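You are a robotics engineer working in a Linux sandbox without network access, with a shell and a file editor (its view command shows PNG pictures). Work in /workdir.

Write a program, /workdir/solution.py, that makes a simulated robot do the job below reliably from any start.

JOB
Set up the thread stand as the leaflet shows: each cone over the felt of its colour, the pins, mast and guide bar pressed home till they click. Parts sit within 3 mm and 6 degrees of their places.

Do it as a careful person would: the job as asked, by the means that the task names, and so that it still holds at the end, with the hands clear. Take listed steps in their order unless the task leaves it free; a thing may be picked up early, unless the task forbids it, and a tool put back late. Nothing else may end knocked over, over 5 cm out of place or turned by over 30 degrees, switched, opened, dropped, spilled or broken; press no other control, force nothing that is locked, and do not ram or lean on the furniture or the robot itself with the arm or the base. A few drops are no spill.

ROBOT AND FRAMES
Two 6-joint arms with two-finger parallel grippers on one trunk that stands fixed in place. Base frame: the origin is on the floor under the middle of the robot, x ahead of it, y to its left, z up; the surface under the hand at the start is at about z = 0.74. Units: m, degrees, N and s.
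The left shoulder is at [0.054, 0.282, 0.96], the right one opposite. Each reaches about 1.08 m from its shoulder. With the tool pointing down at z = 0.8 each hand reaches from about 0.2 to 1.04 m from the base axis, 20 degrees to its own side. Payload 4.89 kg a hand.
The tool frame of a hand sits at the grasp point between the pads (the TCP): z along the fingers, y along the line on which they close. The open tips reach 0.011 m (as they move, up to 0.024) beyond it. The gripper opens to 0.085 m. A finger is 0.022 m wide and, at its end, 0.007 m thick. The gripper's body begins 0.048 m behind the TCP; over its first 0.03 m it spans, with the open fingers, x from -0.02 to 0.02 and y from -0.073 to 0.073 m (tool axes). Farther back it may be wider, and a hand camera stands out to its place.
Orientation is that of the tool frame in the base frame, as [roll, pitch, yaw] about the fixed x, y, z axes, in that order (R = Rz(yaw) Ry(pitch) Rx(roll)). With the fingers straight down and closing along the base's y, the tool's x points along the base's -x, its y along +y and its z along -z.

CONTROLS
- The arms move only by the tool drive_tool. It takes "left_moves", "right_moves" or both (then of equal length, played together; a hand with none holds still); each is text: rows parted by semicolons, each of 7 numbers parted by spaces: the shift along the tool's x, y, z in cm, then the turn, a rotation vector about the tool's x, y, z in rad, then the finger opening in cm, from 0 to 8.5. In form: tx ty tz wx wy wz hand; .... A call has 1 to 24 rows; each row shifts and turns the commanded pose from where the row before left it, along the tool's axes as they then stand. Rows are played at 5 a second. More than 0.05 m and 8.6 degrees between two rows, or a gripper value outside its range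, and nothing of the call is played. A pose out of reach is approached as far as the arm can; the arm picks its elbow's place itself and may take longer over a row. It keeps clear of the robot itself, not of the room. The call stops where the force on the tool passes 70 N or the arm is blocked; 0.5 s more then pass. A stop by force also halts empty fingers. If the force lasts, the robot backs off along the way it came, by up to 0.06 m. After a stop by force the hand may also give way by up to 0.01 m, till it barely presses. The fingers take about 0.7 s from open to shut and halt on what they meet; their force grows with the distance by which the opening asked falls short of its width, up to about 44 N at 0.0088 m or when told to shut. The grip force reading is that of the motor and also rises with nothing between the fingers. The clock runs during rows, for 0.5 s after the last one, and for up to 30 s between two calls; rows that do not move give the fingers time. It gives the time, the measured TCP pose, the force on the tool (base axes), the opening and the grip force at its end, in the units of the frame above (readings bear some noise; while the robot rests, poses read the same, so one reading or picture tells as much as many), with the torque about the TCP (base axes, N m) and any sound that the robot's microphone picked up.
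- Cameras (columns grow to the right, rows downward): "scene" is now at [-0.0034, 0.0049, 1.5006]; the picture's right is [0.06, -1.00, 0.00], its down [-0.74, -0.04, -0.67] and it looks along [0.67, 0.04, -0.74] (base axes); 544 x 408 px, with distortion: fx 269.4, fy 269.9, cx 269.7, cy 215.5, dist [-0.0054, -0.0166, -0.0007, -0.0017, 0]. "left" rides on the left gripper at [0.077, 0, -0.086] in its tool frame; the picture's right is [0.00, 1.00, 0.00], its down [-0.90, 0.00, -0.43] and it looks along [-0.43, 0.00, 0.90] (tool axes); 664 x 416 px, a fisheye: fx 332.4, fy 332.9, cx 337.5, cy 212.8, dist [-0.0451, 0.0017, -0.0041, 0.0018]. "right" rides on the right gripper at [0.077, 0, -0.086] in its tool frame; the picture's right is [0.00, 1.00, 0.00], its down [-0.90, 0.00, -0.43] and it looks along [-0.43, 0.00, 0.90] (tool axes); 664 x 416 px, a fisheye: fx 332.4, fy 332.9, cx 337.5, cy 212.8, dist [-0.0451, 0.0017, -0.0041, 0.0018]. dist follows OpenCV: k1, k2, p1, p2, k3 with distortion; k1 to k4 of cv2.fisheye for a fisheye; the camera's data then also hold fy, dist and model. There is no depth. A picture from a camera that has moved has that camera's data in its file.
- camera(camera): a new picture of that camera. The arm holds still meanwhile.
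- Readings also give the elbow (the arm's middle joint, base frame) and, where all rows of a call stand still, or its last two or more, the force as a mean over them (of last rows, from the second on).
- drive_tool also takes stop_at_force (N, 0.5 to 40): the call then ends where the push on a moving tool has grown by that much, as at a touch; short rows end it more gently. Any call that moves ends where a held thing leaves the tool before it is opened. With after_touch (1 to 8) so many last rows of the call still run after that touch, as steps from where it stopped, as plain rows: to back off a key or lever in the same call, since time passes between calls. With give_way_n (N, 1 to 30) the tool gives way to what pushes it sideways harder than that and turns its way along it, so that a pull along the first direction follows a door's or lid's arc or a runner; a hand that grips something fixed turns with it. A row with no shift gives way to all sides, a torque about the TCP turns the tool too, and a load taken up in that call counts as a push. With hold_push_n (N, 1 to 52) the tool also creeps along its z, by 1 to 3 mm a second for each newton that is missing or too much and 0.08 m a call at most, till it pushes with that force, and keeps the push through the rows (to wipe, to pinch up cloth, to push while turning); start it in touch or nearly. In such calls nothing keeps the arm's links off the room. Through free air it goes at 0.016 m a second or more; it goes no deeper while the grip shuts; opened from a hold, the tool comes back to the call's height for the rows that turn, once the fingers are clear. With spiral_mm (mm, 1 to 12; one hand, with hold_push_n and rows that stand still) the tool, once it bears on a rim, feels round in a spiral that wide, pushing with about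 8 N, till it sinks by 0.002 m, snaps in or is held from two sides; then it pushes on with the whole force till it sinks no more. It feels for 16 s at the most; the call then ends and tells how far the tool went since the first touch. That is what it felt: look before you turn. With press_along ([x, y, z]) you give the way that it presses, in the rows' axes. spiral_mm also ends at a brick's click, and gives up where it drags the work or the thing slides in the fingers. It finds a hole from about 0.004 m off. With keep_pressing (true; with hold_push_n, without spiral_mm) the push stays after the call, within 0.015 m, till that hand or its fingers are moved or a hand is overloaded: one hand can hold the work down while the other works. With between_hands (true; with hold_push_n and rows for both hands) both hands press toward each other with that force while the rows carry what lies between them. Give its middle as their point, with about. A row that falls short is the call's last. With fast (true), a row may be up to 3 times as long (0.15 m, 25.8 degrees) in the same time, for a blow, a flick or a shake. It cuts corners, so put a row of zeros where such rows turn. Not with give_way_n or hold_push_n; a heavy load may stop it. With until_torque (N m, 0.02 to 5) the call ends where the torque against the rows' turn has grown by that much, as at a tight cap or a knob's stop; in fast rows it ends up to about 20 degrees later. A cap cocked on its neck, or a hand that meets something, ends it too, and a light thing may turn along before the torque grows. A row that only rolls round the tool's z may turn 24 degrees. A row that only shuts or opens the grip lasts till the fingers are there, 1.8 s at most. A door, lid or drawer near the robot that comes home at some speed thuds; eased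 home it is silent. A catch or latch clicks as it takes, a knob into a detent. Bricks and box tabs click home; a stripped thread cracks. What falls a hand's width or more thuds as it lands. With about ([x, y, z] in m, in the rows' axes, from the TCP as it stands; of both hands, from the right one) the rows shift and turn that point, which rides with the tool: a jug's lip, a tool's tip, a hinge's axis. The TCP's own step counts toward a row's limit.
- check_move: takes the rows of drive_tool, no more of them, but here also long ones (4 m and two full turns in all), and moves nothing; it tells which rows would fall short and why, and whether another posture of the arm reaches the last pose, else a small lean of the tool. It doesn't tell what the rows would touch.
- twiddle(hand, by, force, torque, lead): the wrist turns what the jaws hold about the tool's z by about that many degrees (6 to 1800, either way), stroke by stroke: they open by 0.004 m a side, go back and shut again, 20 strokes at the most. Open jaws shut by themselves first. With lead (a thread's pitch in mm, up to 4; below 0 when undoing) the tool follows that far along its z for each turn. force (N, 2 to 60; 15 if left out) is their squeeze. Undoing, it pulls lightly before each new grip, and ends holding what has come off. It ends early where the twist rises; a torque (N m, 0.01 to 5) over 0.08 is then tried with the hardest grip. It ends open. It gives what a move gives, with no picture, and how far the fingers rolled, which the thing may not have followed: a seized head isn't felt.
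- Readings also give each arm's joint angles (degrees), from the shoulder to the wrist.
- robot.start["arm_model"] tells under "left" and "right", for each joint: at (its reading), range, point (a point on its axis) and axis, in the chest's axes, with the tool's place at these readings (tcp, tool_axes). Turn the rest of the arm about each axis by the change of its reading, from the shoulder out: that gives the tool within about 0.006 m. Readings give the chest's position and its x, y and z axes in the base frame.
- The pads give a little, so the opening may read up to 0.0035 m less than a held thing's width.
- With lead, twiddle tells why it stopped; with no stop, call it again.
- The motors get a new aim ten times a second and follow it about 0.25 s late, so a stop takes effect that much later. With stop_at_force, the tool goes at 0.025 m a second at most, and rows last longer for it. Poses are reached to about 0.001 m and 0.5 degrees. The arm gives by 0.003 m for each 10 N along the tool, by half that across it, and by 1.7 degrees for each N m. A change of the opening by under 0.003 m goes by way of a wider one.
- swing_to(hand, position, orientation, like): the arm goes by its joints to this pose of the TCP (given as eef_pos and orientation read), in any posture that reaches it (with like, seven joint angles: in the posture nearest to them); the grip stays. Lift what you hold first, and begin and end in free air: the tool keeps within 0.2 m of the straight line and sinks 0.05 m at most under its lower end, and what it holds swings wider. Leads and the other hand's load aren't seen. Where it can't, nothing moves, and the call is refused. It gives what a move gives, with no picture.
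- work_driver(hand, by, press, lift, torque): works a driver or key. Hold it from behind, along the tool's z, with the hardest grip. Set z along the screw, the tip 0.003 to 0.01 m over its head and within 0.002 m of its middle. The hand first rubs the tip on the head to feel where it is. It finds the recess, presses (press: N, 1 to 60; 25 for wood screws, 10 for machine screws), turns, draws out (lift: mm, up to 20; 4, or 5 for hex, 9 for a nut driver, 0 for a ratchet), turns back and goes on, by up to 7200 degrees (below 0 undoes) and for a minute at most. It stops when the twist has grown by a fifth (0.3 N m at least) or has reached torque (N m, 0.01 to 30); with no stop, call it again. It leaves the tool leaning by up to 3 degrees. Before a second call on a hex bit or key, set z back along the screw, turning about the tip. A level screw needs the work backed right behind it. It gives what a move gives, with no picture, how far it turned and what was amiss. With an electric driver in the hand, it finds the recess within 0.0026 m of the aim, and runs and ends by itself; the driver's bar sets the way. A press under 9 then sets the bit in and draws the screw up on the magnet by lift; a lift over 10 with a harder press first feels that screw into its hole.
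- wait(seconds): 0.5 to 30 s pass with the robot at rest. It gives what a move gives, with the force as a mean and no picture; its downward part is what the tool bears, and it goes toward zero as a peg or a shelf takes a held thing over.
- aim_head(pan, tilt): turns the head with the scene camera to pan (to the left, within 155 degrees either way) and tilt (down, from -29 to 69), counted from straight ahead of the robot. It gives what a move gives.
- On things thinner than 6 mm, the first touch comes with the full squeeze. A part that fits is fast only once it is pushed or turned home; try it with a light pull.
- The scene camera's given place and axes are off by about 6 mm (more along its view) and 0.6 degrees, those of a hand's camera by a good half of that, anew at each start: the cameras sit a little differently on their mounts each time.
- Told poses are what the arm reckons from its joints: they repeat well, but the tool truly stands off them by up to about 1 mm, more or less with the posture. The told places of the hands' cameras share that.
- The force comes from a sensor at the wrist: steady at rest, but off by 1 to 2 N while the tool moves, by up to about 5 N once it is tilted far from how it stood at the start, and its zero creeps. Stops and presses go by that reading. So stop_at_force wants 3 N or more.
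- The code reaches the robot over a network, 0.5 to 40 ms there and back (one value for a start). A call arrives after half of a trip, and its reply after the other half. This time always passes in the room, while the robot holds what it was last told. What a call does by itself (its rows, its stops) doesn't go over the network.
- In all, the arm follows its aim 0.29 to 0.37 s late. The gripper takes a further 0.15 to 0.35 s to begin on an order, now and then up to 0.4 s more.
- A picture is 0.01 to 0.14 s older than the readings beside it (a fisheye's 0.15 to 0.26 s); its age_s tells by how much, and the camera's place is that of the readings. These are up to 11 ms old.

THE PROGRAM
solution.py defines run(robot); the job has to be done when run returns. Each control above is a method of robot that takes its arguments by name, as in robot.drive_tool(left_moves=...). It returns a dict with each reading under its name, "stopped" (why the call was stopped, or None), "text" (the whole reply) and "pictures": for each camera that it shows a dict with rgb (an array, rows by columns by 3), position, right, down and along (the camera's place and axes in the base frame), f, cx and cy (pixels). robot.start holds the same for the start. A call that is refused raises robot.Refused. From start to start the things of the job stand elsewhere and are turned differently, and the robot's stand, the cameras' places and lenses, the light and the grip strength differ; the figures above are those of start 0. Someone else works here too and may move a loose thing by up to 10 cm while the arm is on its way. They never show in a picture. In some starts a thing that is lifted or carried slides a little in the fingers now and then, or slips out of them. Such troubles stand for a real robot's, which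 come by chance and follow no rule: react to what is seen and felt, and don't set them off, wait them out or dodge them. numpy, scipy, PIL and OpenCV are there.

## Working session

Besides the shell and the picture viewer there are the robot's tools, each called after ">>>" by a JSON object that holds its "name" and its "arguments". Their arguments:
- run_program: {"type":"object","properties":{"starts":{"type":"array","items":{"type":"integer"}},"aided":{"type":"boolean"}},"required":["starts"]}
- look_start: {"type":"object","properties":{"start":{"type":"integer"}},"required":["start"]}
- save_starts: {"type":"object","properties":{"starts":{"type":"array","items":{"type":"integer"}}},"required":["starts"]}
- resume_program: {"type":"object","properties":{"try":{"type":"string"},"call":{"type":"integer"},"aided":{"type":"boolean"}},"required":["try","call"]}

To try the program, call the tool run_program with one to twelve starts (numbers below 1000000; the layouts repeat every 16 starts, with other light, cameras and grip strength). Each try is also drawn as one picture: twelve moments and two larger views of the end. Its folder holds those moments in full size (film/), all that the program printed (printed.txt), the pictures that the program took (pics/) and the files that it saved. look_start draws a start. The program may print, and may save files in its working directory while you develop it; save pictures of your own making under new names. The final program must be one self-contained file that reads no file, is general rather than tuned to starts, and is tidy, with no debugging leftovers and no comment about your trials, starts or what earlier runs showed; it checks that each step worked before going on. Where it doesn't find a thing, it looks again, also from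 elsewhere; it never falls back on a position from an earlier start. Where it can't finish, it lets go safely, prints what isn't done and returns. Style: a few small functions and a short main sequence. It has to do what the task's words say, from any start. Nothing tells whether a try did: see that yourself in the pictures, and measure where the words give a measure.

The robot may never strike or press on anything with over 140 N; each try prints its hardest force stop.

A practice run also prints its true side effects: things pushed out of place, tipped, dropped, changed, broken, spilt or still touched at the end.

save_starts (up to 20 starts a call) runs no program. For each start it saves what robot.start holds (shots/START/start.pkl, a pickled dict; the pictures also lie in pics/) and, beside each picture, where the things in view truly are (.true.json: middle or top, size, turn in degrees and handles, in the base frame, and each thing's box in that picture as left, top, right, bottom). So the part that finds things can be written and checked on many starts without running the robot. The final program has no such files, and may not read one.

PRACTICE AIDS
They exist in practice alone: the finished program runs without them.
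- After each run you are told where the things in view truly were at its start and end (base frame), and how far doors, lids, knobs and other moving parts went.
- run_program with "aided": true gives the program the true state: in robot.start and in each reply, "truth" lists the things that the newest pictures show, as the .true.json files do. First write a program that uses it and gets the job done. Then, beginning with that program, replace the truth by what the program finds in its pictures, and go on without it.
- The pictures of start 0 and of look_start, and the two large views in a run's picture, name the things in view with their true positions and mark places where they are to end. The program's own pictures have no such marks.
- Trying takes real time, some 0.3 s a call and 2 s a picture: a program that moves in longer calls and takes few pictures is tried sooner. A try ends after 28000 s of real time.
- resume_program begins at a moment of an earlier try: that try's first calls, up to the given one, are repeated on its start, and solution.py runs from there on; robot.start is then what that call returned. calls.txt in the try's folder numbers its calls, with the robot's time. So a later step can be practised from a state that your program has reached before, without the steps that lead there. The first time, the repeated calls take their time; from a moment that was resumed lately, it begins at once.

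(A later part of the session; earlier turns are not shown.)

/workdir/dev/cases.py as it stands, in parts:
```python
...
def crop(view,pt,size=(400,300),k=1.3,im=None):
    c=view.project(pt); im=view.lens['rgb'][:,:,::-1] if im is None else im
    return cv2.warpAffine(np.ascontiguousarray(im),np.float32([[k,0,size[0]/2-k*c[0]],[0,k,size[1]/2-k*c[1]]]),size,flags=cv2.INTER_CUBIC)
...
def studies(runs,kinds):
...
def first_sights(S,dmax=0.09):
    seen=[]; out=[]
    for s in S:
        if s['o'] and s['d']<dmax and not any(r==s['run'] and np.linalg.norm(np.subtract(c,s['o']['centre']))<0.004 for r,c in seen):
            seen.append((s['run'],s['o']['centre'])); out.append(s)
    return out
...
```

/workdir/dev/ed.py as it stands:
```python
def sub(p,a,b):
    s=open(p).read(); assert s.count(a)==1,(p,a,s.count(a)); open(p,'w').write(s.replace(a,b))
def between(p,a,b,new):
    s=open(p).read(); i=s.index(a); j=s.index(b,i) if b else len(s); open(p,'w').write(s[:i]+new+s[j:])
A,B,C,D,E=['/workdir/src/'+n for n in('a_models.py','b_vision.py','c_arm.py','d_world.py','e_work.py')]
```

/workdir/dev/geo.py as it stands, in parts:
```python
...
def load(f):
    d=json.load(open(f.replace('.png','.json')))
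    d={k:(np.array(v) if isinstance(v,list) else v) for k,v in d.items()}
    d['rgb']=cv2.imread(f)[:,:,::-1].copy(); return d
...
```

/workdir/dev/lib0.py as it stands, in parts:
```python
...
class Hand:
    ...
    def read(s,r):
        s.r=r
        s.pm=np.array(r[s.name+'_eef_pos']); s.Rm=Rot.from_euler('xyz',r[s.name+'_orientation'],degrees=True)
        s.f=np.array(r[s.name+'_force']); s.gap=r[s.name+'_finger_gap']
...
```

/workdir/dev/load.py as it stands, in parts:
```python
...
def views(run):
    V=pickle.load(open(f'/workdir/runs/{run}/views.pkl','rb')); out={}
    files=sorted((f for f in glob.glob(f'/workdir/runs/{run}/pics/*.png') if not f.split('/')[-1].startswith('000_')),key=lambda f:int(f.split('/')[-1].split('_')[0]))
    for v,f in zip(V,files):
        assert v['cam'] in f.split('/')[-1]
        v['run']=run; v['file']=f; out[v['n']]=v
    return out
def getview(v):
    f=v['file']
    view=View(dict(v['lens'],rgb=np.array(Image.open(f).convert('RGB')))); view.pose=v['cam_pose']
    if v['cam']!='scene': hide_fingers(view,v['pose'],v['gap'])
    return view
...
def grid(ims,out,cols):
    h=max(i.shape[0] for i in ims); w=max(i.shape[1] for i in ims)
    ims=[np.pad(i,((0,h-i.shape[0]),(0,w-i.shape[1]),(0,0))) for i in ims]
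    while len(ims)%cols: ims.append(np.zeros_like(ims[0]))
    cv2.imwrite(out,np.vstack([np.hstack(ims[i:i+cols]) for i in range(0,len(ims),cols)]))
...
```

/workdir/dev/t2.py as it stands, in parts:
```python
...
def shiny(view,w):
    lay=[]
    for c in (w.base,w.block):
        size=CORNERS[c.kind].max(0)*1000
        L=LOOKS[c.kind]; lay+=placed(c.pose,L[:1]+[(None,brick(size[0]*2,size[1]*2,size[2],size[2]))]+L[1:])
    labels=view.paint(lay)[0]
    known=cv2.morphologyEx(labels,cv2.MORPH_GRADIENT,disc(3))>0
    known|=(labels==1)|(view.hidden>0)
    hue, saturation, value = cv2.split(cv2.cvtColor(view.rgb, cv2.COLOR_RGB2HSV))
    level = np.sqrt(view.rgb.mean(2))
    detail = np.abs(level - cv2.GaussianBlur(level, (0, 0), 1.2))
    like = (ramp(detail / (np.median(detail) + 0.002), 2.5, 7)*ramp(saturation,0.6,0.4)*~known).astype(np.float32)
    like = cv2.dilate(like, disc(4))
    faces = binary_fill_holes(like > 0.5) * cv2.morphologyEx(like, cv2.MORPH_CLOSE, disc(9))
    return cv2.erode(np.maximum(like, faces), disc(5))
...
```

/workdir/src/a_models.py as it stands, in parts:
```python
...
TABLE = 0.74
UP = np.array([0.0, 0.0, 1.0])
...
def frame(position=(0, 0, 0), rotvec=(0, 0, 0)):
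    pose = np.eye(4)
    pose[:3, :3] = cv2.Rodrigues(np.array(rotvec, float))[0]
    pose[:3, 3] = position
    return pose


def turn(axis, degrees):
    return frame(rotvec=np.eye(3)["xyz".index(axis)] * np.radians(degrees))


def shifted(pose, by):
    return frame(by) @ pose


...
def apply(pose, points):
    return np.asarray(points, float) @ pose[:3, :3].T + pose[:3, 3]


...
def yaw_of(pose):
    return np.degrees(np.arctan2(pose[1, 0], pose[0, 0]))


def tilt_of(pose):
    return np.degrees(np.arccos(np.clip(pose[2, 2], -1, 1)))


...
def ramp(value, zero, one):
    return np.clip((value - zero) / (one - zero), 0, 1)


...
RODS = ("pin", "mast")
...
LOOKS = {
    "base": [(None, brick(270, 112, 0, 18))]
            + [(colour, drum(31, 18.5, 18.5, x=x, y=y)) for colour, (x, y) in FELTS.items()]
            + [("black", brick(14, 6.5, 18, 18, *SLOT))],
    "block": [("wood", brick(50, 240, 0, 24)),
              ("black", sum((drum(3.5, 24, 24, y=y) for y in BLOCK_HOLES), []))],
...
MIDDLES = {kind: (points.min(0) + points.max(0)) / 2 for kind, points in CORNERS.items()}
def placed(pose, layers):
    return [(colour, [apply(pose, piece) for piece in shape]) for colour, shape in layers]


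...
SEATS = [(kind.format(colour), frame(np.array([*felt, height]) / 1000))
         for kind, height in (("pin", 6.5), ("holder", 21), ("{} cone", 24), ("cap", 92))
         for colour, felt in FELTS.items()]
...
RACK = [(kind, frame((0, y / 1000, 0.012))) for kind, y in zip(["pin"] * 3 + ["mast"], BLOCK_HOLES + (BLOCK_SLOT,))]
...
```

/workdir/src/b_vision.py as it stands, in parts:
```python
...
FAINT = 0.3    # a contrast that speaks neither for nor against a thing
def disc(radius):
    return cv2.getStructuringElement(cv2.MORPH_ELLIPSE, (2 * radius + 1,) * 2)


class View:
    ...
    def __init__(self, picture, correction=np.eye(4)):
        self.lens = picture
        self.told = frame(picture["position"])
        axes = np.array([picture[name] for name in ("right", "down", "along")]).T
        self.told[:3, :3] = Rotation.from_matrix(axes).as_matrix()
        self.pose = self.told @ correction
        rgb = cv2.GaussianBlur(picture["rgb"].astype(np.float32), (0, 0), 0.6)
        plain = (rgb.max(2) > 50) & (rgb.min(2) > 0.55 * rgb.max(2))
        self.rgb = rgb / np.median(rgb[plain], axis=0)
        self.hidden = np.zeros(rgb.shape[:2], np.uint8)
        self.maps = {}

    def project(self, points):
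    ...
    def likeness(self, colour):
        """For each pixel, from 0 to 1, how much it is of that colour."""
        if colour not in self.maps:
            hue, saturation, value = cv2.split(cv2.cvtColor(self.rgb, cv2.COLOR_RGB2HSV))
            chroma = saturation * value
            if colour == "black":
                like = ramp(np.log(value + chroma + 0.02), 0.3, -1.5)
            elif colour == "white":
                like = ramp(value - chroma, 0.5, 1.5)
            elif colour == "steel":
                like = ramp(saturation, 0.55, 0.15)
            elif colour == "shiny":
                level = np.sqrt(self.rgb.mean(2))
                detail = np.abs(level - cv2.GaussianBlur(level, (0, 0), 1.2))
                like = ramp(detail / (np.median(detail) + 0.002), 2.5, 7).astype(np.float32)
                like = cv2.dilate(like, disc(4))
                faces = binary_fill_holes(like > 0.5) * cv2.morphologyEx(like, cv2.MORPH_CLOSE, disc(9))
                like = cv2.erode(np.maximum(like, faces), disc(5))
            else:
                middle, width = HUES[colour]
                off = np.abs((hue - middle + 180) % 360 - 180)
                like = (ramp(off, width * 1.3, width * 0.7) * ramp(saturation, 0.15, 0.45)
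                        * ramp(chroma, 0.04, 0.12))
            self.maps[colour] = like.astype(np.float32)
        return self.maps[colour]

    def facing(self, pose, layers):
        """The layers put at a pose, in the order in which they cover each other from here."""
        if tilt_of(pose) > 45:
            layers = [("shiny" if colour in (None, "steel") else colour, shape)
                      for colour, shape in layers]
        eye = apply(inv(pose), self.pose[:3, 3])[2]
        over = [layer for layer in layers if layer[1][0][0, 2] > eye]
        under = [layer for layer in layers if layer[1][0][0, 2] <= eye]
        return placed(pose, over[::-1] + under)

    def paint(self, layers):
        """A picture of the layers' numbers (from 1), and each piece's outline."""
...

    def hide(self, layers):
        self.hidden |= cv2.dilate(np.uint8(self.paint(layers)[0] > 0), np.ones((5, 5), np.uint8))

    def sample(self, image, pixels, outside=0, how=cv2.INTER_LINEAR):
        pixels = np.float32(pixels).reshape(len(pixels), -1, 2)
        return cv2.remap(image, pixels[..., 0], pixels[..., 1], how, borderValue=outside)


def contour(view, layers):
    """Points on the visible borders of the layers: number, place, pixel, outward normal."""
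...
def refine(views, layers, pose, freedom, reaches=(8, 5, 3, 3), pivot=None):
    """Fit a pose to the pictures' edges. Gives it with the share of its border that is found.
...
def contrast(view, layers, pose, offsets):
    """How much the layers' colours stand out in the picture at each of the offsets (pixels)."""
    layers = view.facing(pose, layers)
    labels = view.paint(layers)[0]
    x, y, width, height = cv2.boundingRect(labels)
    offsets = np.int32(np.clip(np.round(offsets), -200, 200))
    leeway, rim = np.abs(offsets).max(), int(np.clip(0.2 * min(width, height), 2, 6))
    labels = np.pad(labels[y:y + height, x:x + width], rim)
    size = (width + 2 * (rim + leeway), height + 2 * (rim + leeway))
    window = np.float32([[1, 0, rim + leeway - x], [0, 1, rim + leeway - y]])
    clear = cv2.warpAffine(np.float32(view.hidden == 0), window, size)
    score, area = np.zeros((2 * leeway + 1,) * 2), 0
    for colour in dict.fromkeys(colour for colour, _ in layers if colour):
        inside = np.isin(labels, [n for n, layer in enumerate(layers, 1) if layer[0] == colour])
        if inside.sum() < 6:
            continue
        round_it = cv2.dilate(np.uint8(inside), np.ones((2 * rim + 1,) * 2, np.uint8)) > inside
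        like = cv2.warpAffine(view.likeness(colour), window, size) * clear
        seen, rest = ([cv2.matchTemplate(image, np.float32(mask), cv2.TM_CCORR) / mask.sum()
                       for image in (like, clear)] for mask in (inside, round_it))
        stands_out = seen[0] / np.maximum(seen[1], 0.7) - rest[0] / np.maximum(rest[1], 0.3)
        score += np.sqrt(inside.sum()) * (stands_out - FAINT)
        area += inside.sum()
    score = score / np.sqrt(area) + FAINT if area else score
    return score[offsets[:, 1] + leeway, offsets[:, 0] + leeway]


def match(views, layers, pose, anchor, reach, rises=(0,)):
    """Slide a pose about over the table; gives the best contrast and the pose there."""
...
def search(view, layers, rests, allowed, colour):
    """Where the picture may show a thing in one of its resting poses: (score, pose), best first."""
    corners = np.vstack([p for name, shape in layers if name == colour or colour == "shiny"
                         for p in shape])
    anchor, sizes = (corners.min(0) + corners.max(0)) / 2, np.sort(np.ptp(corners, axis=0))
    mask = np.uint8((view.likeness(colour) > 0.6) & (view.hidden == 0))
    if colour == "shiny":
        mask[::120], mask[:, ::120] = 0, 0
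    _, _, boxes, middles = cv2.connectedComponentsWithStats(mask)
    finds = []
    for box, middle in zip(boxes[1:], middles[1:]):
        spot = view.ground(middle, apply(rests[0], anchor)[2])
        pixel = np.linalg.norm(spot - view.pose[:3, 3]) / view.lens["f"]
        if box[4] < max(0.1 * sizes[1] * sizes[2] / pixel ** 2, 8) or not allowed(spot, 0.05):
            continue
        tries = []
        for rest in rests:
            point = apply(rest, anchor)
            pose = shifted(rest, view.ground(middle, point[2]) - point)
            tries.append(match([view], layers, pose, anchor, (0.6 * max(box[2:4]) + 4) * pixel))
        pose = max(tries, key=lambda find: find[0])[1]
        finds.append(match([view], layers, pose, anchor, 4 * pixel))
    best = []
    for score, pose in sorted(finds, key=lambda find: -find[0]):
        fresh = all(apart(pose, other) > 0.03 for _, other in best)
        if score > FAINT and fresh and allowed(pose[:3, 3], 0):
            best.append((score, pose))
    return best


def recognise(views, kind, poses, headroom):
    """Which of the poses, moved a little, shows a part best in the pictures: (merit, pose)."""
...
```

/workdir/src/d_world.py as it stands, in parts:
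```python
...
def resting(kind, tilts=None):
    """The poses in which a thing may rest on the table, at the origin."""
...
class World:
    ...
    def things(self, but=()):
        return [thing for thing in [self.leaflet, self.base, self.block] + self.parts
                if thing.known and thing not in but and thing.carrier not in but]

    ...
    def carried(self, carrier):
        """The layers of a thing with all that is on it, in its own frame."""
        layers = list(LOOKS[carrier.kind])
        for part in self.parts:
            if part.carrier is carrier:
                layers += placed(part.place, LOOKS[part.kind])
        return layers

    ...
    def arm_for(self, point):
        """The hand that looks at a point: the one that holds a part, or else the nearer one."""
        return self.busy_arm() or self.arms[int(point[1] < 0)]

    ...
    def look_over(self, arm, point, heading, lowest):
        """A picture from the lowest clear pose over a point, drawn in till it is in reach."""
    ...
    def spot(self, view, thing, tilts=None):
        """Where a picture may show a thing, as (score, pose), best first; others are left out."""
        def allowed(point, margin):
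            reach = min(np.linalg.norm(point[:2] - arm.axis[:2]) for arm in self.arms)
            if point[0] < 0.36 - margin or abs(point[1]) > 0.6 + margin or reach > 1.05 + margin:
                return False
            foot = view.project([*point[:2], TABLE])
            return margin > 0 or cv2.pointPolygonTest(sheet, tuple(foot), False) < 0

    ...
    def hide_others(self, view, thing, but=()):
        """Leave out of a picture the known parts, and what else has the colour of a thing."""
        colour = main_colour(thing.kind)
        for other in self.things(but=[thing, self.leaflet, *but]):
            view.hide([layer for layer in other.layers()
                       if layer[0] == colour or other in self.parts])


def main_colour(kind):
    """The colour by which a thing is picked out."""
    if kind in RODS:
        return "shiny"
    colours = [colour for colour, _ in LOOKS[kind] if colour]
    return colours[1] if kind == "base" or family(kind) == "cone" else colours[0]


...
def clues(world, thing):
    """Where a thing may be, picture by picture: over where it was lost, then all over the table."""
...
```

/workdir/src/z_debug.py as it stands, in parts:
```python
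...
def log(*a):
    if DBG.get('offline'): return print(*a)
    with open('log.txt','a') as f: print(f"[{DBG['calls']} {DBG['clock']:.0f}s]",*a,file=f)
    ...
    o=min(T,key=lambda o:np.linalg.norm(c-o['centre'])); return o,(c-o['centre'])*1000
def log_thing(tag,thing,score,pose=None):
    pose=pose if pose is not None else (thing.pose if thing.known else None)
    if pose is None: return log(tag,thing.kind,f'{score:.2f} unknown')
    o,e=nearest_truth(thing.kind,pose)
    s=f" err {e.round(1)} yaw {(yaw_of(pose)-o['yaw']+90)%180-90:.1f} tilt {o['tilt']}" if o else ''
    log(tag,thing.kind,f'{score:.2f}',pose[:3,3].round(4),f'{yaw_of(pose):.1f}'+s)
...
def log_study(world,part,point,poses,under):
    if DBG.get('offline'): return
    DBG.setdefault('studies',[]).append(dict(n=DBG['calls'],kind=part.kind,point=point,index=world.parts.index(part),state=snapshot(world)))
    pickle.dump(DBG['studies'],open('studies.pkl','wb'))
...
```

```bash
cd /workdir && awk '/RESULT pin 1 plain/{exit} {print}' runs/009_start24/log.txt | grep -v -E "guess|travel|survey|spotted" | sed -E 's/ +/ /g' | cut -c1-180 | sed -n '18,60p'
```

```text
[44 109s] TROUBLE the pin slipped out of the fingers
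[53 125s] study tilt 94 pin 0.00 [0.7332 0.2188 0.752 ] 0.0 err [ -8.8 61.4 -17.7] yaw 11.0 tilt 95
[65 175s] study tilt 94 pin 0.00 [0.8066 0.2104 0.752 ] 0.0 err [ 64.6 53. -17.7] yaw 11.0 tilt 95
[75 201s] study tilt 94 pin 0.00 [0.7424 0.3706 0.752 ] 0.0 err [-40.6 -17.8 -55.7] yaw -74.0 tilt 0
[86 234s] study tilt 91 pin 0.13 [0.9477 0.2814 0.7524] -63.2 err [ 64.8 -62.2 -52.9] yaw 42.8 tilt 0
[96 260s] study tilt 94 pin 0.00 [0.6782 0.0315 0.752 ] 0.0 err [ -63.8 -125.8 -17.7] yaw 11.0 tilt 95
[110 314s] study tilt 105 pin 0.09 [0.8031 0.0948 0.7648] 4.4 err [ 65.6 -60.8 -14.5] yaw 15.4 tilt 95
[122 356s] study tilt 93 pin 0.04 [0.8233 0.3532 0.765 ] -105.8 err [-10.3 31.1 -41.7] yaw 0.2 tilt 0
[132 384s] study tilt 89 pin 0.04 [ 0.8074 -0.0076 0.7575] -179.4 err [ 64.7 -60.1 -7.7] yaw 11.6 tilt 95
[144 424s] study tilt 94 pin 0.00 [0.5855 0.5531 0.752 ] 0.0 err [-197.5 164.8 -55.7] yaw -74.0 tilt 0
[156 467s] study tilt 94 pin 0.00 [0.8359 0.3511 0.752 ] 0.0 err [ -0.1 -21.3 -55.7] yaw -74.0 tilt 0
[171 515s] study tilt 94 pin 0.00 [0.6609 0.055 0.752 ] 0.0 err [ -81.1 -102.3 -17.7] yaw 11.0 tilt 95
[181 542s] study tilt 90 pin 0.07 [0.8056 0.0837 0.7581] -179.2 err [62.8 31.2 -8.1] yaw 11.8 tilt 95
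[196 593s] study tilt 105 pin 0.02 [0.5212 0.0863 0.7742] 82.1 err [-170.7 -26. -5.6] yaw -86.9 tilt 95
[206 622s] study tilt 84 pin 0.05 [ 0.6494 -0.0209 0.7519] -90.2 err [-144.8 -125.8 -8.8] yaw -79.2 tilt 95
[206 622s] TROUBLE the pin is nowhere to be seen
[206 622s] RESULT pin 0 dropped False 2 529s
[208 637s] plan pin: left cost 0.2 lean 0 roll 5
[211 643s] measured pin 1.00 [0.7821 0.3345 0.752 ] -106.4 err [-0.9 -1.5 0.5] yaw -0.4 tilt 0
[214 648s] shut pin gap 0.0076 F [ 0.1 0.4 -0.5] 
[219 655s] in hand 0.71 pin gap 0.0076 F [ 0.6 0.4 -0.3] shift [-0.5 -0.2 -0.1] rot [ 0. -0. -0.] err(tool) [ 0.6 -0.8 -0.2] prior err [ 1.1 -0.6 -0.1] tilt 0 vs 0.3 
[219 655s] again 0.73 pin gap 0.0076 F [ 0.6 0.4 -0.3] shift [-0.5 -0.2 -0.1] rot [ 0. -0. -0.] err(tool) [ 0.6 -0.8 -0.2] prior err [ 1.1 -0.6 -0.1] tilt 0 vs 0.3 
[219 655s] carrier base 0.97 [0.7463 0.0771 0.7401] -89.0 err [-0.7 -0.9 0.3] yaw -0.0 tilt 0
[221 658s] lowered pin gap 0.0076 F [0.2 1.6 0.9] off [-0.4 0.5 20.8] 
[223 660s] lowered pin gap 0.0076 F [0.5 0.6 1.5] off [ 1.4 -0.6 20.6] 
[225 662s] lowered pin gap 0.0076 F [ 0.2 0.3 -0.1] off [ 0.2 0.6 20.8] 
[227 664s] lowered pin gap 0.0076 F [-0.3 0.6 0.1] off [-0.2 1.8 20.7] 
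[229 667s] lowered pin gap 0.0076 F [0. 1. 0.3] off [-1.5 0.6 19.7] 
[231 669s] lowered pin gap 0.0076 F [0.6 1.1 0.5] off [ 0.3 -2.2 20.6] 
[233 672s] lowered pin gap 0.0076 F [0.3 0.4 1.2] off [-0.1 -0.8 20.5] 
[235 674s] lowered pin gap 0.0076 F [0.9 0.4 0.5] off [-0.3 -0.5 20.5] 
[237 676s] lowered pin gap 0.0076 F [0.9 0.5 1.4] off [ 3.1 -0.4 21. ] 
[239 679s] lowered pin gap 0.0076 F [-0.5 0.4 0.3] off [ 2.7 2.2 21.2] 
[241 681s] lowered pin gap 0.0076 F [0.3 1.6 0.1] off [ 1.3 2.8 20.8] 
[243 684s] lowered pin gap 0.0076 F [0.9 0.9 0.7] off [-0.8 2.4 19.8] 
[245 686s] lowered pin gap 0.0076 F [0. 1.5 0.5] off [-0.3 2.4 20.2] 
[247 689s] lowered pin gap 0.0076 F [0.8 0.8 0.6] off [-2.9 1.7 11.3] 
[248 691s] pressed pin gap 0.0076 F [ 0.7 2. 24.5] off [-0.4 1.5 10.8] 
[249 693s] pressed pin gap 0.0076 F [ 0.8 2.5 28.5] off [ 1. 1.2 -1.5] 
[250 696s] pressed pin gap 0.0076 F [ 2.2 1.4 31.7] off [ 2.1 0.5 -12.3] 
[251 697s] TROUBLE the pin did not click
[254 700s] in hand 0.26 pin gap 0.0076 F [ 0.7 1.2 -0.8] shift [-1. 0. -0.] rot [-0. -0.1 -0. ] err(tool) [-1.1 -0.9 23. ] prior err [-0.1 -1. 23. ] tilt 6 vs 0.4 
[254 700s] again 0.29 pin gap 0.0076 F [ 0.7 1.2 -0.8] shift [ 8.4 -0.2 -0.6] rot [ 0. 6.3 -0. ] err(tool) [ 2.5 -1.1 22.7] prior err [-0.1 -1. 23. ] tilt 6 vs 6.6 
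```

```bash
cd /workdir && cp -r src src_v3 && cat > /tmp/e1.py <<'EOF'
exec(open('/workdir/dev/ed.py').read())
sub(B,'''        self.hidden = np.zeros(rgb.shape[:2], np.uint8)
''','''        self.hidden = np.zeros(rgb.shape[:2], np.uint8)
        self.explained = np.zeros_like(self.hidden)
''')
between(B,'''                level = np.sqrt(self.rgb.mean(2))''','''            else:
                middle, width''','''                like = self.glints(ramp(saturation, 0.6, 0.4))
''')
sub(B,'''    def facing(self, pose, layers):''','''    def glints(self, grey):
        """Bare metal: grey patches full of fine detail that no known thing accounts for."""
        level = np.sqrt(self.rgb.mean(2))
        detail = np.abs(level - cv2.GaussianBlur(level, (0, 0), 1.2))
        like = ramp(detail / (np.median(detail) + 0.002), 2.5, 7) * grey
        like = cv2.dilate(np.float32(like * (self.hidden | self.explained == 0)), disc(4))
        faces = binary_fill_holes(like > 0.5) * cv2.morphologyEx(like, cv2.MORPH_CLOSE, disc(9))
        return cv2.erode(np.maximum(like, faces), disc(5))

    def explain(self, pose, layers):
        """Note the edges and the sides of a slab, which are not to be taken for metal."""
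        top = [piece[1::2] for piece in layers[0][1]]
        labels = self.paint(placed(pose, [layers[0], (None, top), *layers[1:]]))[0]
        self.explained |= (cv2.morphologyEx(labels, cv2.MORPH_GRADIENT, disc(3)) > 0) | (labels == 1)

    def facing(self, pose, layers):''')
sub(D,'''                       if layer[0] == colour or other in self.parts])
''','''                       if layer[0] == colour or other in self.parts])
        for slab in (self.base, self.block):
            if thing.kind in RODS and slab.known:
                layers = LOOKS[slab.kind]
                pose = refine([view], layers, slab.pose, (3, 3, 0.5, 0.05, 0.05, 1), (5, 3))[0]
                view.explain(pose, layers)
''')
sub(B,'''    def hide(self, layers):
        self.hidden |=''','''    def hide(self, layers):
        if layers:
            self.hidden |=''')
sub(B,'''        if layers:
            self.hidden |=''','''        self.hidden |=''')
EOF
python3 /tmp/e1.py && cat > dev/ts.py <<'EOF'
# spot rods in the clue / study views of run 009
exec(open('/workdir/dev/load.py').read()); exec(open('/workdir/dev/cases.py').read())
runs=[f'{sys.argv[1]}_start{s}' for s in sys.argv[2].split(',')]
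S=studies(runs,('pin','mast')); done=[]
for s in S:
    o=s['o']
    if not o or o['tilt']<30: continue
    key=(s['run'],tuple(np.round(o['centre'],2)))
    if key in done: continue
    done.append(key); V=views(s['run']); ns=[n for n in sorted(V) if n>s['n']][:1]
    w=s['world']; part=w.parts[s['index']]
    for v in [s['views'][1]]+[V[n] for n in ns]:
        view=getview(v); t=time.time(); F=w.spot(view,part)
        print(s['run'][4:],v['n'],v['cam'],s['kind'],o['centre'],o['tilt'],'cam z %.2f'%view.pose[2,3],[(round(float(c),2),int(1000*np.linalg.norm((apply(p,MIDDLES[s['kind']])-o['centre'])[:2]))) for c,p in F[:4]],'%.0fs'%(time.time()-t),flush=True)
EOF
(timeout 550 python3 dev/ts.py 009 16,17,18,19,20,21 > /tmp/a.txt 2>&1 & timeout 550 python3 dev/ts.py 009 22,23,24,25,26,27 > /tmp/b.txt 2>&1; wait); cat /tmp/a.txt /tmp/b.txt
```

```text
start17 381 left mast [0.612, 0.199, 0.746] 91 cam z 0.98 [(0.65, 55), (0.54, 18), (0.46, 741), (0.46, 313)] 10s
start17 387 left mast [0.612, 0.199, 0.746] 91 cam z 1.09 [(0.67, 0), (0.54, 25), (0.39, 435)] 8s
start18 288 left pin [0.656, -0.009, 0.764] 97 cam z 0.98 [(0.69, 7), (0.51, 390), (0.41, 340)] 5s
start18 294 left pin [0.656, -0.009, 0.764] 97 cam z 1.09 [(0.65, 479), (0.57, 439), (0.57, 2), (0.51, 361)] 8s
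start18 577 left mast [0.697, 0.095, 0.771] 93 cam z 0.98 [(0.47, 419), (0.46, 11), (0.35, 330)] 7s
start18 583 left mast [0.697, 0.095, 0.771] 93 cam z 1.09 [(0.48, 15), (0.48, 13), (0.47, 349), (0.43, 99)] 12s
start19 89 right pin [0.75, -0.091, 0.766] 95 cam z 0.97 [(0.7, 6), (0.63, 210), (0.5, 378)] 5s
start19 95 right pin [0.75, -0.091, 0.766] 95 cam z 1.08 [(0.63, 4), (0.49, 551), (0.46, 215), (0.41, 130)] 10s
start20 51 right pin [0.708, -0.04, 0.762] 73 cam z 0.98 [(0.57, 7), (0.53, 279), (0.47, 382)] 5s
start20 57 right pin [0.708, -0.04, 0.762] 73 cam z 1.09 [(0.63, 359), (0.58, 4), (0.46, 406), (0.38, 530)] 7s
start20 155 left pin [0.687, -0.026, 0.76] 76 cam z 0.97 [(0.58, 4), (0.44, 396)] 3s
start20 161 left pin [0.687, -0.026, 0.76] 76 cam z 1.08 [(0.63, 363), (0.62, 6), (0.53, 415), (0.45, 555)] 5s
start22 348 left mast [0.794, 0.254, 0.758] 100 cam z 0.98 [(0.7, 6), (0.54, 14), (0.51, 174), (0.46, 48)] 22s
start22 354 left mast [0.794, 0.254, 0.758] 100 cam z 1.09 [(0.69, 4), (0.59, 175), (0.48, 92), (0.41, 535)] 14s
start23 394 left mast [0.75, 0.043, 0.754] 84 cam z 0.98 [(0.5, 440), (0.35, 393)] 6s
start23 400 left mast [0.75, 0.043, 0.754] 84 cam z 1.09 [(0.79, 3), (0.43, 592), (0.36, 242), (0.31, 287)] 14s
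start24 50 left pin [0.742, 0.105, 0.766] 95 cam z 0.98 [(0.62, 5), (0.52, 384), (0.47, 625), (0.33, 337)] 6s
start24 56 left pin [0.742, 0.105, 0.766] 95 cam z 1.09 [(0.56, 7), (0.52, 217), (0.5, 222), (0.43, 242)] 8s
start25 51 right pin [0.751, -0.061, 0.758] 80 cam z 0.98 [(0.59, 3), (0.57, 226), (0.56, 233), (0.47, 379)] 7s
start25 57 right pin [0.751, -0.061, 0.758] 80 cam z 1.09 [(0.56, 3), (0.52, 244), (0.52, 562), (0.49, 550)] 5s
start25 116 right pin [0.457, -0.26, 0.747] 95 cam z 0.98 [(0.62, 878), (0.59, 0), (0.49, 331), (0.44, 238)] 6s
start25 122 right pin [0.457, -0.26, 0.747] 95 cam z 1.09 [(0.63, 281), (0.59, 166), (0.43, 484)] 4s
start25 373 right mast [0.681, 0.042, 0.746] 91 cam z 0.98 [(0.66, 253), (0.51, 268), (0.4, 512)] 4s
start25 379 right mast [0.681, 0.042, 0.746] 91 cam z 1.09 [(0.37, 395), (0.34, 309), (0.32, 363), (0.3, 2)] 9s
start27 96 right pin [0.757, -0.075, 0.764] 96 cam z 0.97 [(0.72, 15), (0.5, 394), (0.48, 344)] 7s
start27 102 right pin [0.757, -0.075, 0.764] 96 cam z 1.08 [(0.64, 9), (0.59, 234), (0.58, 289), (0.57, 235)] 6s
start27 261 right pin [0.693, -0.197, 0.758] 107 cam z 0.97 [(0.7, 5), (0.67, 136), (0.64, 323), (0.59, 133)] 8s
start27 267 right pin [0.693, -0.197, 0.758] 107 cam z 1.08 [(0.74, 140), (0.62, 2), (0.62, 5), (0.59, 775)] 11s
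start27 273 right pin [0.709, -0.34, 0.748] 94 cam z 0.97 [(0.8, 1), (0.54, 354), (0.53, 144), (0.53, 565)] 8s
start27 285 right pin [0.709, -0.34, 0.748] 94 cam z 0.97 [(0.61, 321), (0.56, 418), (0.54, 202), (0.48, 471)] 7s
```

```bash
cd /workdir && cat > dev/t3.py <<'EOF'
exec(open('/workdir/dev/load.py').read()); exec(open('/workdir/dev/cases.py').read())
ims=[]
for spec in sys.argv[2:]:
    st,n=spec.split(':'); run=f'{sys.argv[1]}_start{st}'; n=int(n)
    s=[s for s in studies([run],('pin','mast','bar')) if s['n']<=n+6][-1]; w=s['world']; part=w.parts[s['index']]
    v=views(run)[n]; view=getview(v); w.hide_others(view,part)
    L=view.likeness('shiny'); im=view.lens['rgb'][:,:,::-1].copy(); im2=im.copy(); im2[...,0]=np.uint8(L*255); im2[...,1:]=im[...,1:]*(1-0.8*L[...,None])
    im2[view.hidden>0]//=3
    c=s['o']['centre']
    ims+=[crop(view,c,(330,260),0.9,im),crop(view,c,(330,260),0.9,im2)]
grid(ims,'/workdir/o.png',4)
EOF
python3 dev/t3.py 009 17:381 23:394 25:373 25:379 18:577 18:583
```

```text
(no output)
```

View /workdir/o.png

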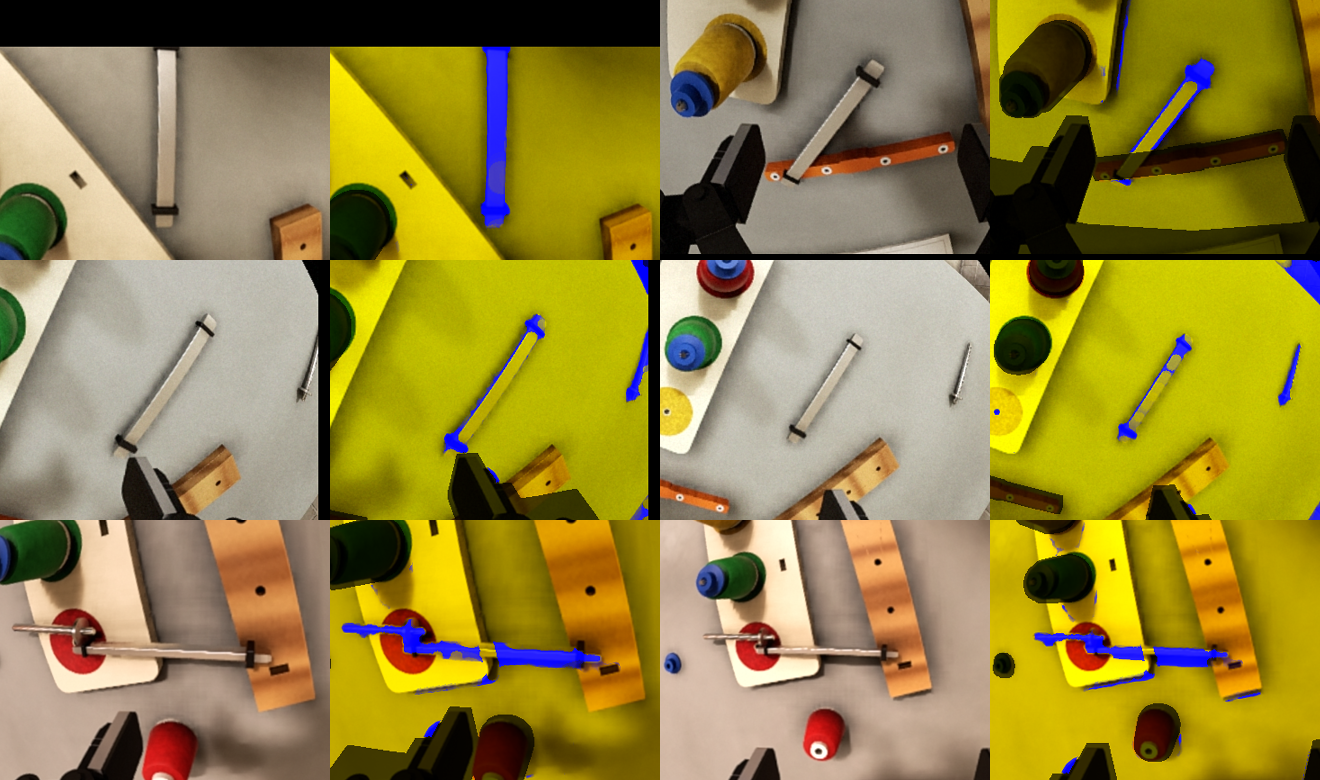

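```bash
cd /workdir && cat > /tmp/e2.py <<'EOF'
exec(open('/workdir/dev/ed.py').read())
between(B,'''        if tilt_of(pose) > 45:''','''        eye = apply''','''        if tilt_of(pose) > 45 and layers is LOOKS["pin"]:
            layers = [("shiny", shape) for _, shape in layers]
''')
between(B,'''    corners = np.vstack([p for name, shape in layers if name == colour''','''    anchor, sizes =''','''    marks = [np.vstack(shape) for name, shape in layers if colour in (name, "shiny")]
    corners = np.vstack([mark for mark in marks if np.abs(mark[0] - marks[0][0]).max() < 0.1])
''')
sub(D,'''        layers = list(LOOKS[carrier.kind])
        for part in self.parts:
            if part.carrier is carrier:
                layers += placed(part.place, LOOKS[part.kind])''','''        layers = LOOKS[carrier.kind]
        for part in self.parts:
            if part.carrier is carrier:
                layers = layers + placed(part.place, LOOKS[part.kind])''')
sub(D,'''    if kind in RODS:
        return "shiny"''','''    if kind == "pin":
        return "shiny"''')
sub(D,'''            if thing.kind in RODS and slab.known:''','''            if colour == "shiny" and slab.known:''')
sub(D,'''            foot = view.project([*point[:2], TABLE])
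''','''            if thing.kind in RODS and np.linalg.norm(point - view.pose[:3, 3]) > 0.48 + margin:
                return False
            foot = view.project([*point[:2], TABLE])
''')
sub(B,'''        like = cv2.dilate(like, disc(4))''','''        like = cv2.dilate(like, disc(4))''') if 0 else None
EOF
python3 /tmp/e2.py
(timeout 550 python3 dev/ts.py 009 16,17,18,19,20,21 > /tmp/a.txt 2>&1 & timeout 550 python3 dev/ts.py 009 22,23,24,25,26,27 > /tmp/b.txt 2>&1; wait); cat /tmp/a.txt /tmp/b.txt | cut -c6-
```

```text
17 381 left mast [0.612, 0.199, 0.746] 91 cam z 0.98 [(0.44, 2), (0.44, 133), (0.37, 159), (0.34, 372)] 8s
17 387 left mast [0.612, 0.199, 0.746] 91 cam z 1.09 [(0.34, 129)] 3s
18 288 left pin [0.656, -0.009, 0.764] 97 cam z 0.98 [(0.69, 7), (0.51, 390), (0.41, 340)] 4s
18 294 left pin [0.656, -0.009, 0.764] 97 cam z 1.09 [(0.57, 2), (0.49, 269), (0.41, 346)] 3s
18 577 left mast [0.697, 0.095, 0.771] 93 cam z 0.98 [(0.6, 134), (0.55, 174), (0.52, 175), (0.5, 129)] 13s
18 583 left mast [0.697, 0.095, 0.771] 93 cam z 1.09 [(0.65, 288), (0.51, 81), (0.48, 122), (0.48, 386)] 6s
19 89 right pin [0.75, -0.091, 0.766] 95 cam z 0.97 [(0.7, 6), (0.63, 210), (0.5, 378)] 6s
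19 95 right pin [0.75, -0.091, 0.766] 95 cam z 1.08 [(0.63, 4), (0.46, 215), (0.41, 130), (0.39, 132)] 5s
20 51 right pin [0.708, -0.04, 0.762] 73 cam z 0.98 [(0.57, 7), (0.53, 279), (0.47, 382)] 4s
20 57 right pin [0.708, -0.04, 0.762] 73 cam z 1.09 [(0.58, 4)] 3s
20 155 left pin [0.687, -0.026, 0.76] 76 cam z 0.97 [(0.58, 4), (0.44, 396)] 4s
20 161 left pin [0.687, -0.026, 0.76] 76 cam z 1.08 [(0.62, 6)] 3s
22 348 left mast [0.794, 0.254, 0.758] 100 cam z 0.98 [(0.67, 368), (0.45, 218), (0.42, 4), (0.37, 2)] 12s
22 354 left mast [0.794, 0.254, 0.758] 100 cam z 1.09 [(0.47, 361), (0.46, 220), (0.42, 3), (0.35, 130)] 8s
23 394 left mast [0.75, 0.043, 0.754] 84 cam z 0.98 [(0.59, 2), (0.58, 215), (0.35, 371), (0.35, 53)] 13s
23 400 left mast [0.75, 0.043, 0.754] 84 cam z 1.09 [(0.53, 1), (0.43, 213), (0.38, 51), (0.37, 296)] 6s
24 50 left pin [0.742, 0.105, 0.766] 95 cam z 0.98 [(0.62, 5), (0.52, 384), (0.33, 337)] 6s
24 56 left pin [0.742, 0.105, 0.766] 95 cam z 1.09 [(0.56, 7), (0.52, 217), (0.5, 222), (0.36, 270)] 4s
25 51 right pin [0.751, -0.061, 0.758] 80 cam z 0.98 [(0.59, 3), (0.57, 226), (0.56, 233), (0.47, 379)] 7s
25 57 right pin [0.751, -0.061, 0.758] 80 cam z 1.09 [(0.56, 3), (0.52, 244)] 3s
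25 116 right pin [0.457, -0.26, 0.747] 95 cam z 0.98 [(0.59, 0), (0.49, 331), (0.44, 238), (0.43, 231)] 8s
25 122 right pin [0.457, -0.26, 0.747] 95 cam z 1.09 [(0.63, 281), (0.59, 166)] 4s
25 373 right mast [0.681, 0.042, 0.746] 91 cam z 0.98 [(0.5, 128), (0.42, 3), (0.38, 162), (0.36, 221)] 9s
25 379 right mast [0.681, 0.042, 0.746] 91 cam z 1.09 [(0.5, 127), (0.41, 4)] 7s
27 96 right pin [0.757, -0.075, 0.764] 96 cam z 0.97 [(0.72, 15), (0.5, 394), (0.48, 344)] 10s
27 102 right pin [0.757, -0.075, 0.764] 96 cam z 1.08 [(0.64, 9), (0.59, 234)] 3s
27 261 right pin [0.693, -0.197, 0.758] 107 cam z 0.97 [(0.7, 5), (0.67, 136), (0.64, 323), (0.59, 133)] 9s
27 267 right pin [0.693, -0.197, 0.758] 107 cam z 1.08 [(0.74, 140), (0.62, 2), (0.62, 5)] 8s
27 273 right pin [0.709, -0.34, 0.748] 94 cam z 0.97 [(0.8, 1), (0.54, 354), (0.53, 144), (0.47, 165)] 8s
27 285 right pin [0.709, -0.34, 0.748] 94 cam z 0.97 [(0.61, 321), (0.56, 418), (0.54, 202), (0.48, 471)] 10s
```

```bash
cd /workdir && cat > dev/t4.py <<'EOF'
exec(open('/workdir/dev/load.py').read()); exec(open('/workdir/dev/cases.py').read())
M=LOOKS['mast']
def only(i,c): return [((c if j==i else None),s) for j,(_,s) in enumerate(M)]
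def edge_ev(view,pose):
    level=np.log(view.rgb.mean(2)+0.05); out=[]
    zs=np.linspace(0.024,0.138,40)
    a,b=view.project(apply(pose,[(0,0,z) for z in zs])),None
    d=np.gradient(a,axis=0); n=d[:,::-1]*[1,-1]/np.linalg.norm(d,axis=1)[:,None]
    px=np.linalg.norm(pose[:3,3]-view.pose[:3,3])/view.lens['f']
    st=np.arange(-0.013/px,0.013/px,1.0)
    P=a[:,None]+n[:,None]*st[:,None]
    g=view.sample(level,P); g=g[:,2:]-g[:,:-2]
    return np.abs(np.median(g,axis=0)).max()
for spec in sys.argv[2:]:
    st,n=spec.split(':'); run=f'{sys.argv[1]}_start{st}'; n=int(n)
    s=[s for s in studies([run],('mast',)) if s['n']<=n+1][-1]; w=s['world']; part=w.parts[s['index']]
    view=getview(views(run)[n]); F=w.spot(view,part); w.hide_others(view,part)
    for slab in (w.base,w.block): view.explain(slab.pose,LOOKS[slab.kind])
    print(spec)
    for c,p in F[:5]:
        print('  ',int(1000*np.linalg.norm((apply(p,MIDDLES['mast'])-s['o']['centre'])[:2])),'%.2f'%c,*['%.2f'%match([view],only(i,col),p,MIDDLES['mast'],0.002)[0] for i,col in ((1,'black'),(3,'black'),(2,'shiny'))],'edge %.2f'%edge_ev(view,p))
EOF
(python3 dev/t4.py 009 17:381 17:387 18:577 18:583 22:348 > /tmp/a.txt 2>&1 & python3 dev/t4.py 009 22:354 23:394 23:400 25:373 25:379 > /tmp/b.txt 2>&1; wait); cat /tmp/a.txt /tmp/b.txt
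```

```text
Traceback (most recent call last):
  File "/workdir/dev/t4.py", line 16, in <module>
    s=[s for s in studies([run],('mast',)) if s['n']<=n+1][-1]; w=s['world']; part=w.parts[s['index']]
      ~~~~~~~~~~~~~~~~~~~~~~~~~~~~~~~~~~~~~~~~~~~~~~~~~~~~^^^^
IndexError: list index out of range
22:354
   361 0.47 0.47 0.00 -0.15 edge 0.11
   220 0.46 0.45 0.00 0.03 edge 0.00
   3 0.42 0.43 0.40 0.68 edge 0.59
   130 0.35 0.38 0.02 0.00 edge 0.02
   4 0.34 0.32 0.46 0.68 edge 0.59
Traceback (most recent call last):
  File "/workdir/dev/t4.py", line 16, in <module>
    s=[s for s in studies([run],('mast',)) if s['n']<=n+1][-1]; w=s['world']; part=w.parts[s['index']]
      ~~~~~~~~~~~~~~~~~~~~~~~~~~~~~~~~~~~~~~~~~~~~~~~~~~~~^^^^
IndexError: list index out of range
```

```bash
cd /workdir && sed -i "s/if s\['n'\]<=n+1\]/if s['n']<=n+6]/" dev/t4.py
(python3 dev/t4.py 009 17:381 17:387 18:577 18:583 22:348 > /tmp/a.txt 2>&1 & python3 dev/t4.py 009 23:394 23:400 25:373 25:379 > /tmp/b.txt 2>&1; wait); cat /tmp/a.txt /tmp/b.txt
```

```text
17:381
   2 0.44 0.46 0.30 0.61 edge 0.19
   133 0.44 0.44 0.00 0.00 edge 0.00
   159 0.37 0.49 -0.07 -0.00 edge 0.04
   372 0.34 0.37 -0.03 0.04 edge 0.11
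   155 0.30 0.27 -0.02 0.00 edge 0.01
17:387
   129 0.34 0.37 -0.14 0.02 edge 0.07
18:577
   134 0.60 0.61 0.00 -0.05 edge 0.10
   174 0.55 0.65 -0.00 -0.13 edge 0.02
   175 0.52 0.52 0.00 0.00 edge 0.05
   129 0.50 0.49 -0.04 0.04 edge 0.02
   440 0.50 0.41 -0.00 -0.04 edge 0.05
18:583
   288 0.65 0.64 -0.03 -0.17 edge 0.01
   81 0.51 0.45 -0.02 -0.13 edge 0.10
   122 0.48 0.51 -0.03 -0.13 edge 0.12
   386 0.48 0.47 -0.13 -0.02 edge 0.04
   173 0.40 0.50 -0.01 0.03 edge 0.09
22:348
   368 0.67 0.68 0.00 -0.16 edge 0.01
   218 0.45 0.47 0.00 0.00 edge 0.00
   4 0.42 0.40 0.51 0.69 edge 0.33
   2 0.37 0.49 0.48 0.55 edge 0.35
   135 0.34 0.27 0.41 0.06 edge 0.02
23:394
   2 0.59 0.60 -0.12 0.03 edge 0.15
   215 0.58 0.54 0.00 0.00 edge 0.01
   371 0.35 0.34 0.02 0.12 edge 0.13
   53 0.35 0.37 0.00 0.03 edge 0.02
   227 0.32 0.41 0.00 -0.00 edge 0.09
23:400
   1 0.53 0.54 -0.14 0.55 edge 0.33
   213 0.43 0.51 0.01 0.00 edge 0.01
   51 0.38 0.40 0.00 0.10 edge 0.02
   296 0.37 0.36 0.00 0.00 edge 0.00
25:373
   128 0.50 0.56 -0.05 -0.04 edge 0.03
   3 0.42 0.44 0.59 0.07 edge 0.30
   162 0.38 0.41 0.00 -0.06 edge 0.34
   221 0.36 0.36 0.00 0.00 edge 0.00
   286 0.33 0.34 0.00 -0.12 edge 0.00
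25:379
   127 0.50 0.55 -0.09 -0.00 edge 0.01
   4 0.41 0.42 0.65 0.20 edge 0.28
```

```bash
cd /workdir && cat > /tmp/e3.py <<'EOF'
exec(open('/workdir/dev/ed.py').read())
between(B,'''        if tilt_of(pose) > 45 and layers is''','''        eye = apply''','''        if tilt_of(pose) > 45:
            layers = [("shiny" if colour in (None, "steel") else colour, shape)
                      for colour, shape in layers]
''')
between(B,'''    marks = [np.vstack(shape)''','''    anchor, sizes =''','''    corners = np.vstack([piece for name, shape in layers if colour in (name, "shiny")
                         for piece in shape])
''')
sub(D,'''    if kind == "pin":
        return "shiny"''','''    if kind in RODS:
        return "shiny"''')
sub(B,'''        score += np.sqrt(inside.sum()) * (stands_out - FAINT)
        area += inside.sum()
''','''        weight = inside.sum() * (0.1 if colour == "shiny" else 1)
        score += np.sqrt(weight) * (stands_out - FAINT)
        area += weight
''')
EOF
python3 /tmp/e3.py
sed -i "s/S=studies(runs,('pin','mast'))/S=studies(runs,sys.argv[3].split(','))/" dev/ts.py
(timeout 550 python3 dev/ts.py 009 17,18,25 mast > /tmp/a.txt 2>&1 & timeout 550 python3 dev/ts.py 009 22,23 mast > /tmp/b.txt 2>&1; wait); cat /tmp/a.txt /tmp/b.txt | cut -c6-
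```

```text
17 381 left mast [0.612, 0.199, 0.746] 91 cam z 0.98 [(0.61, 2), (0.39, 384), (0.38, 18), (0.37, 313)] 11s
17 387 left mast [0.612, 0.199, 0.746] 91 cam z 1.09 [(0.59, 0), (0.35, 25)] 5s
18 577 left mast [0.697, 0.095, 0.771] 93 cam z 0.98 [(0.39, 11), (0.39, 418), (0.34, 320)] 9s
18 583 left mast [0.697, 0.095, 0.771] 93 cam z 1.09 [(0.42, 15), (0.4, 13), (0.38, 69)] 6s
25 373 right mast [0.681, 0.042, 0.746] 91 cam z 0.98 [(0.6, 257), (0.47, 269), (0.4, 487)] 4s
25 379 right mast [0.681, 0.042, 0.746] 91 cam z 1.09 [(0.38, 2)] 5s
22 348 left mast [0.794, 0.254, 0.758] 100 cam z 0.98 [(0.69, 6), (0.41, 400), (0.32, 172), (0.32, 135)] 19s
22 354 left mast [0.794, 0.254, 0.758] 100 cam z 1.09 [(0.66, 4), (0.36, 92)] 12s
23 394 left mast [0.75, 0.043, 0.754] 84 cam z 0.98 [(0.44, 391), (0.39, 439)] 5s
23 400 left mast [0.75, 0.043, 0.754] 84 cam z 1.09 [(0.77, 3)] 3s
```

```bash
cd /workdir && cat > dev/t.py <<'EOF'
# re-run recognise on recorded studies:  t.py RUN starts kinds true|false [max]
exec(open('/workdir/dev/load.py').read()); exec(open('/workdir/dev/cases.py').read())
log_guess=lambda *a:None
run,starts,kinds,mode=sys.argv[1:5]
S=studies([f'{run}_start{s}' for s in starts.split(',')],kinds.split(','))
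S=first_sights(S) if mode=='true' else [s for s in S if s['d']>0.15][::int(sys.argv[5])]
ims=[]
for s in S:
    w=s['world']; part=w.parts[s['index']]; o=s['o']; t=time.time()
    point=s['point'] if mode!='true' or s['d']<0.02 else np.array(o['centre'])+(0.008,-0.006,0)
    vs=[getview(v) for v in s['views']]
    merit,pose=examine(w,part,point,vs)
    mid=apply(pose,MIDDLES[part.kind])
    print(s['run'][9:],s['n'],part.kind,'merit %.2f tilt %.0f'%(merit,tilt_of(pose)),mid.round(3),*(('err',((mid-o['centre'])*1000).round(1),'T',o['tilt']) if mode=='true' else ()),'%.0fs'%(time.time()-t),flush=True)
    for v in vs:
        im=v.lens['rgb'][:,:,::-1].copy()
        for p in contour(v,v.facing(pose,LOOKS[part.kind]))[2]: im[int(round(p[1]))%416,int(round(p[0]))%664]=(255,0,255)
        ims.append(crop(v,mid,(220,220),0.85,im))
grid(ims,f'/workdir/o_{starts[:2]}.png',6)
EOF
cat > /tmp/e4.py <<'EOF'
exec(open('/workdir/dev/ed.py').read())
between(D,'def study(world','def clues(','''def examine(world, part, point, views):
    """How well the pictures show a part near a point, lying or in a socket, and its pose."""
    poses = [shifted(pose, (point - apply(pose, MIDDLES[part.kind])) * (1 - UP))
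             for pose in resting(part.kind)]
    poses += [carrier.pose @ place for carrier, places in ((world.base, SEATS), (world.block, RACK))
              for kind, place in places if kind == part.kind and carrier.known
              and np.linalg.norm((carrier.pose @ place)[:2, 3] - point[:2]) < 0.08]
    under = [other for other in world.things() if other.carrier and other.kind != part.kind
             and np.linalg.norm(other.pose[:2, 3] - point[:2]) < 0.02]
    for view in views:
        world.hide_others(view, part, but=under)
    merit, pose = recognise(views, part.kind, poses, world.headroom)
    log_thing(f"study tilt {tilt_of(pose):.0f}", part, merit, pose)  #D
    return merit, frame(pose[:3, 3]) @ turn("z", yaw_of(pose)) if tilt_of(pose) < 5 else pose


def study(world, part, point):
    """Look at a point from three sides; gives how well the part shows there, and its pose."""
    arm = world.arm_for(point)
    arm.opening = 0.085
    views = [world.look_over(arm, point, heading, 0.89) for heading in (-110, 0, 110)]
    log_study(world, part, point, None, None)  #D
    return examine(world, part, point, views)


''')
EOF
python3 /tmp/e4.py; sed -i 's/^def log_thing(tag,thing,score,pose=None):/def log_thing(tag,thing,score,pose=None):\n    if DBG.get("quiet"): return/' src/z_debug.py; sed -i "s/^log_guess=lambda/DBG['quiet']=1; log_guess=lambda/" dev/t.py
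(timeout 570 python3 dev/t.py 009 16,17,18,19,20,21,22 pin,mast true > /tmp/a.txt 2>&1 & timeout 570 python3 dev/t.py 009 23,24,25,26,27 pin,mast true > /tmp/b.txt 2>&1; wait); cat /tmp/a.txt /tmp/b.txt
```

```text
17 384 mast merit 0.75 tilt 92 [0.611 0.202 0.746] err [-0.7  2.5 -0.3] T 91 11s
18 95 pin merit 0.99 tilt 0 [0.615 0.17  0.807] err [ 0.3 -1.8  3.3] T 0 8s
18 291 pin merit 0.89 tilt 96 [ 0.655 -0.01   0.766] err [-1.  -0.9  1.8] T 97 7s
18 580 mast merit 0.68 tilt 93 [0.696 0.093 0.775] err [-0.5 -1.7  3.9] T 93 13s
19 92 pin merit 0.96 tilt 95 [ 0.751 -0.091  0.767] err [ 0.6 -0.2  0.6] T 95 5s
20 54 pin merit 0.75 tilt 75 [ 0.709 -0.041  0.762] err [ 1.1 -0.9  0.5] T 73 6s
20 158 pin merit 0.74 tilt 78 [ 0.69  -0.025  0.763] err [2.9 0.8 2.6] T 76 7s
22 351 mast merit 0.74 tilt 101 [0.796 0.255 0.761] err [2.2 0.7 3. ] T 100 11s
23 409 mast merit 0.45 tilt 89 [0.763 0.047 0.752] err [13.  4. -2.] T 84 12s
24 53 pin merit 0.81 tilt 97 [0.741 0.104 0.768] err [-0.5 -1.1  1.6] T 95 6s
25 54 pin merit 0.73 tilt 82 [ 0.751 -0.061  0.759] err [ 0.2 -0.   1. ] T 80 7s
25 119 pin merit 0.86 tilt 96 [ 0.457 -0.26   0.748] err [-0.4 -0.3  0.9] T 95 6s
25 433 mast merit 0.66 tilt 90 [0.679 0.043 0.748] err [-2.4  1.4  1.8] T 91 11s
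27 99 pin merit 0.96 tilt 97 [ 0.758 -0.076  0.765] err [ 0.6 -0.7  0.6] T 96 5s
27 264 pin merit 0.89 tilt 107 [ 0.694 -0.199  0.759] err [ 0.8 -1.6  0.7] T 107 8s
27 276 pin merit 1.02 tilt 93 [ 0.71  -0.34   0.749] err [ 1.  -0.4  0.9] T 94 7s
```

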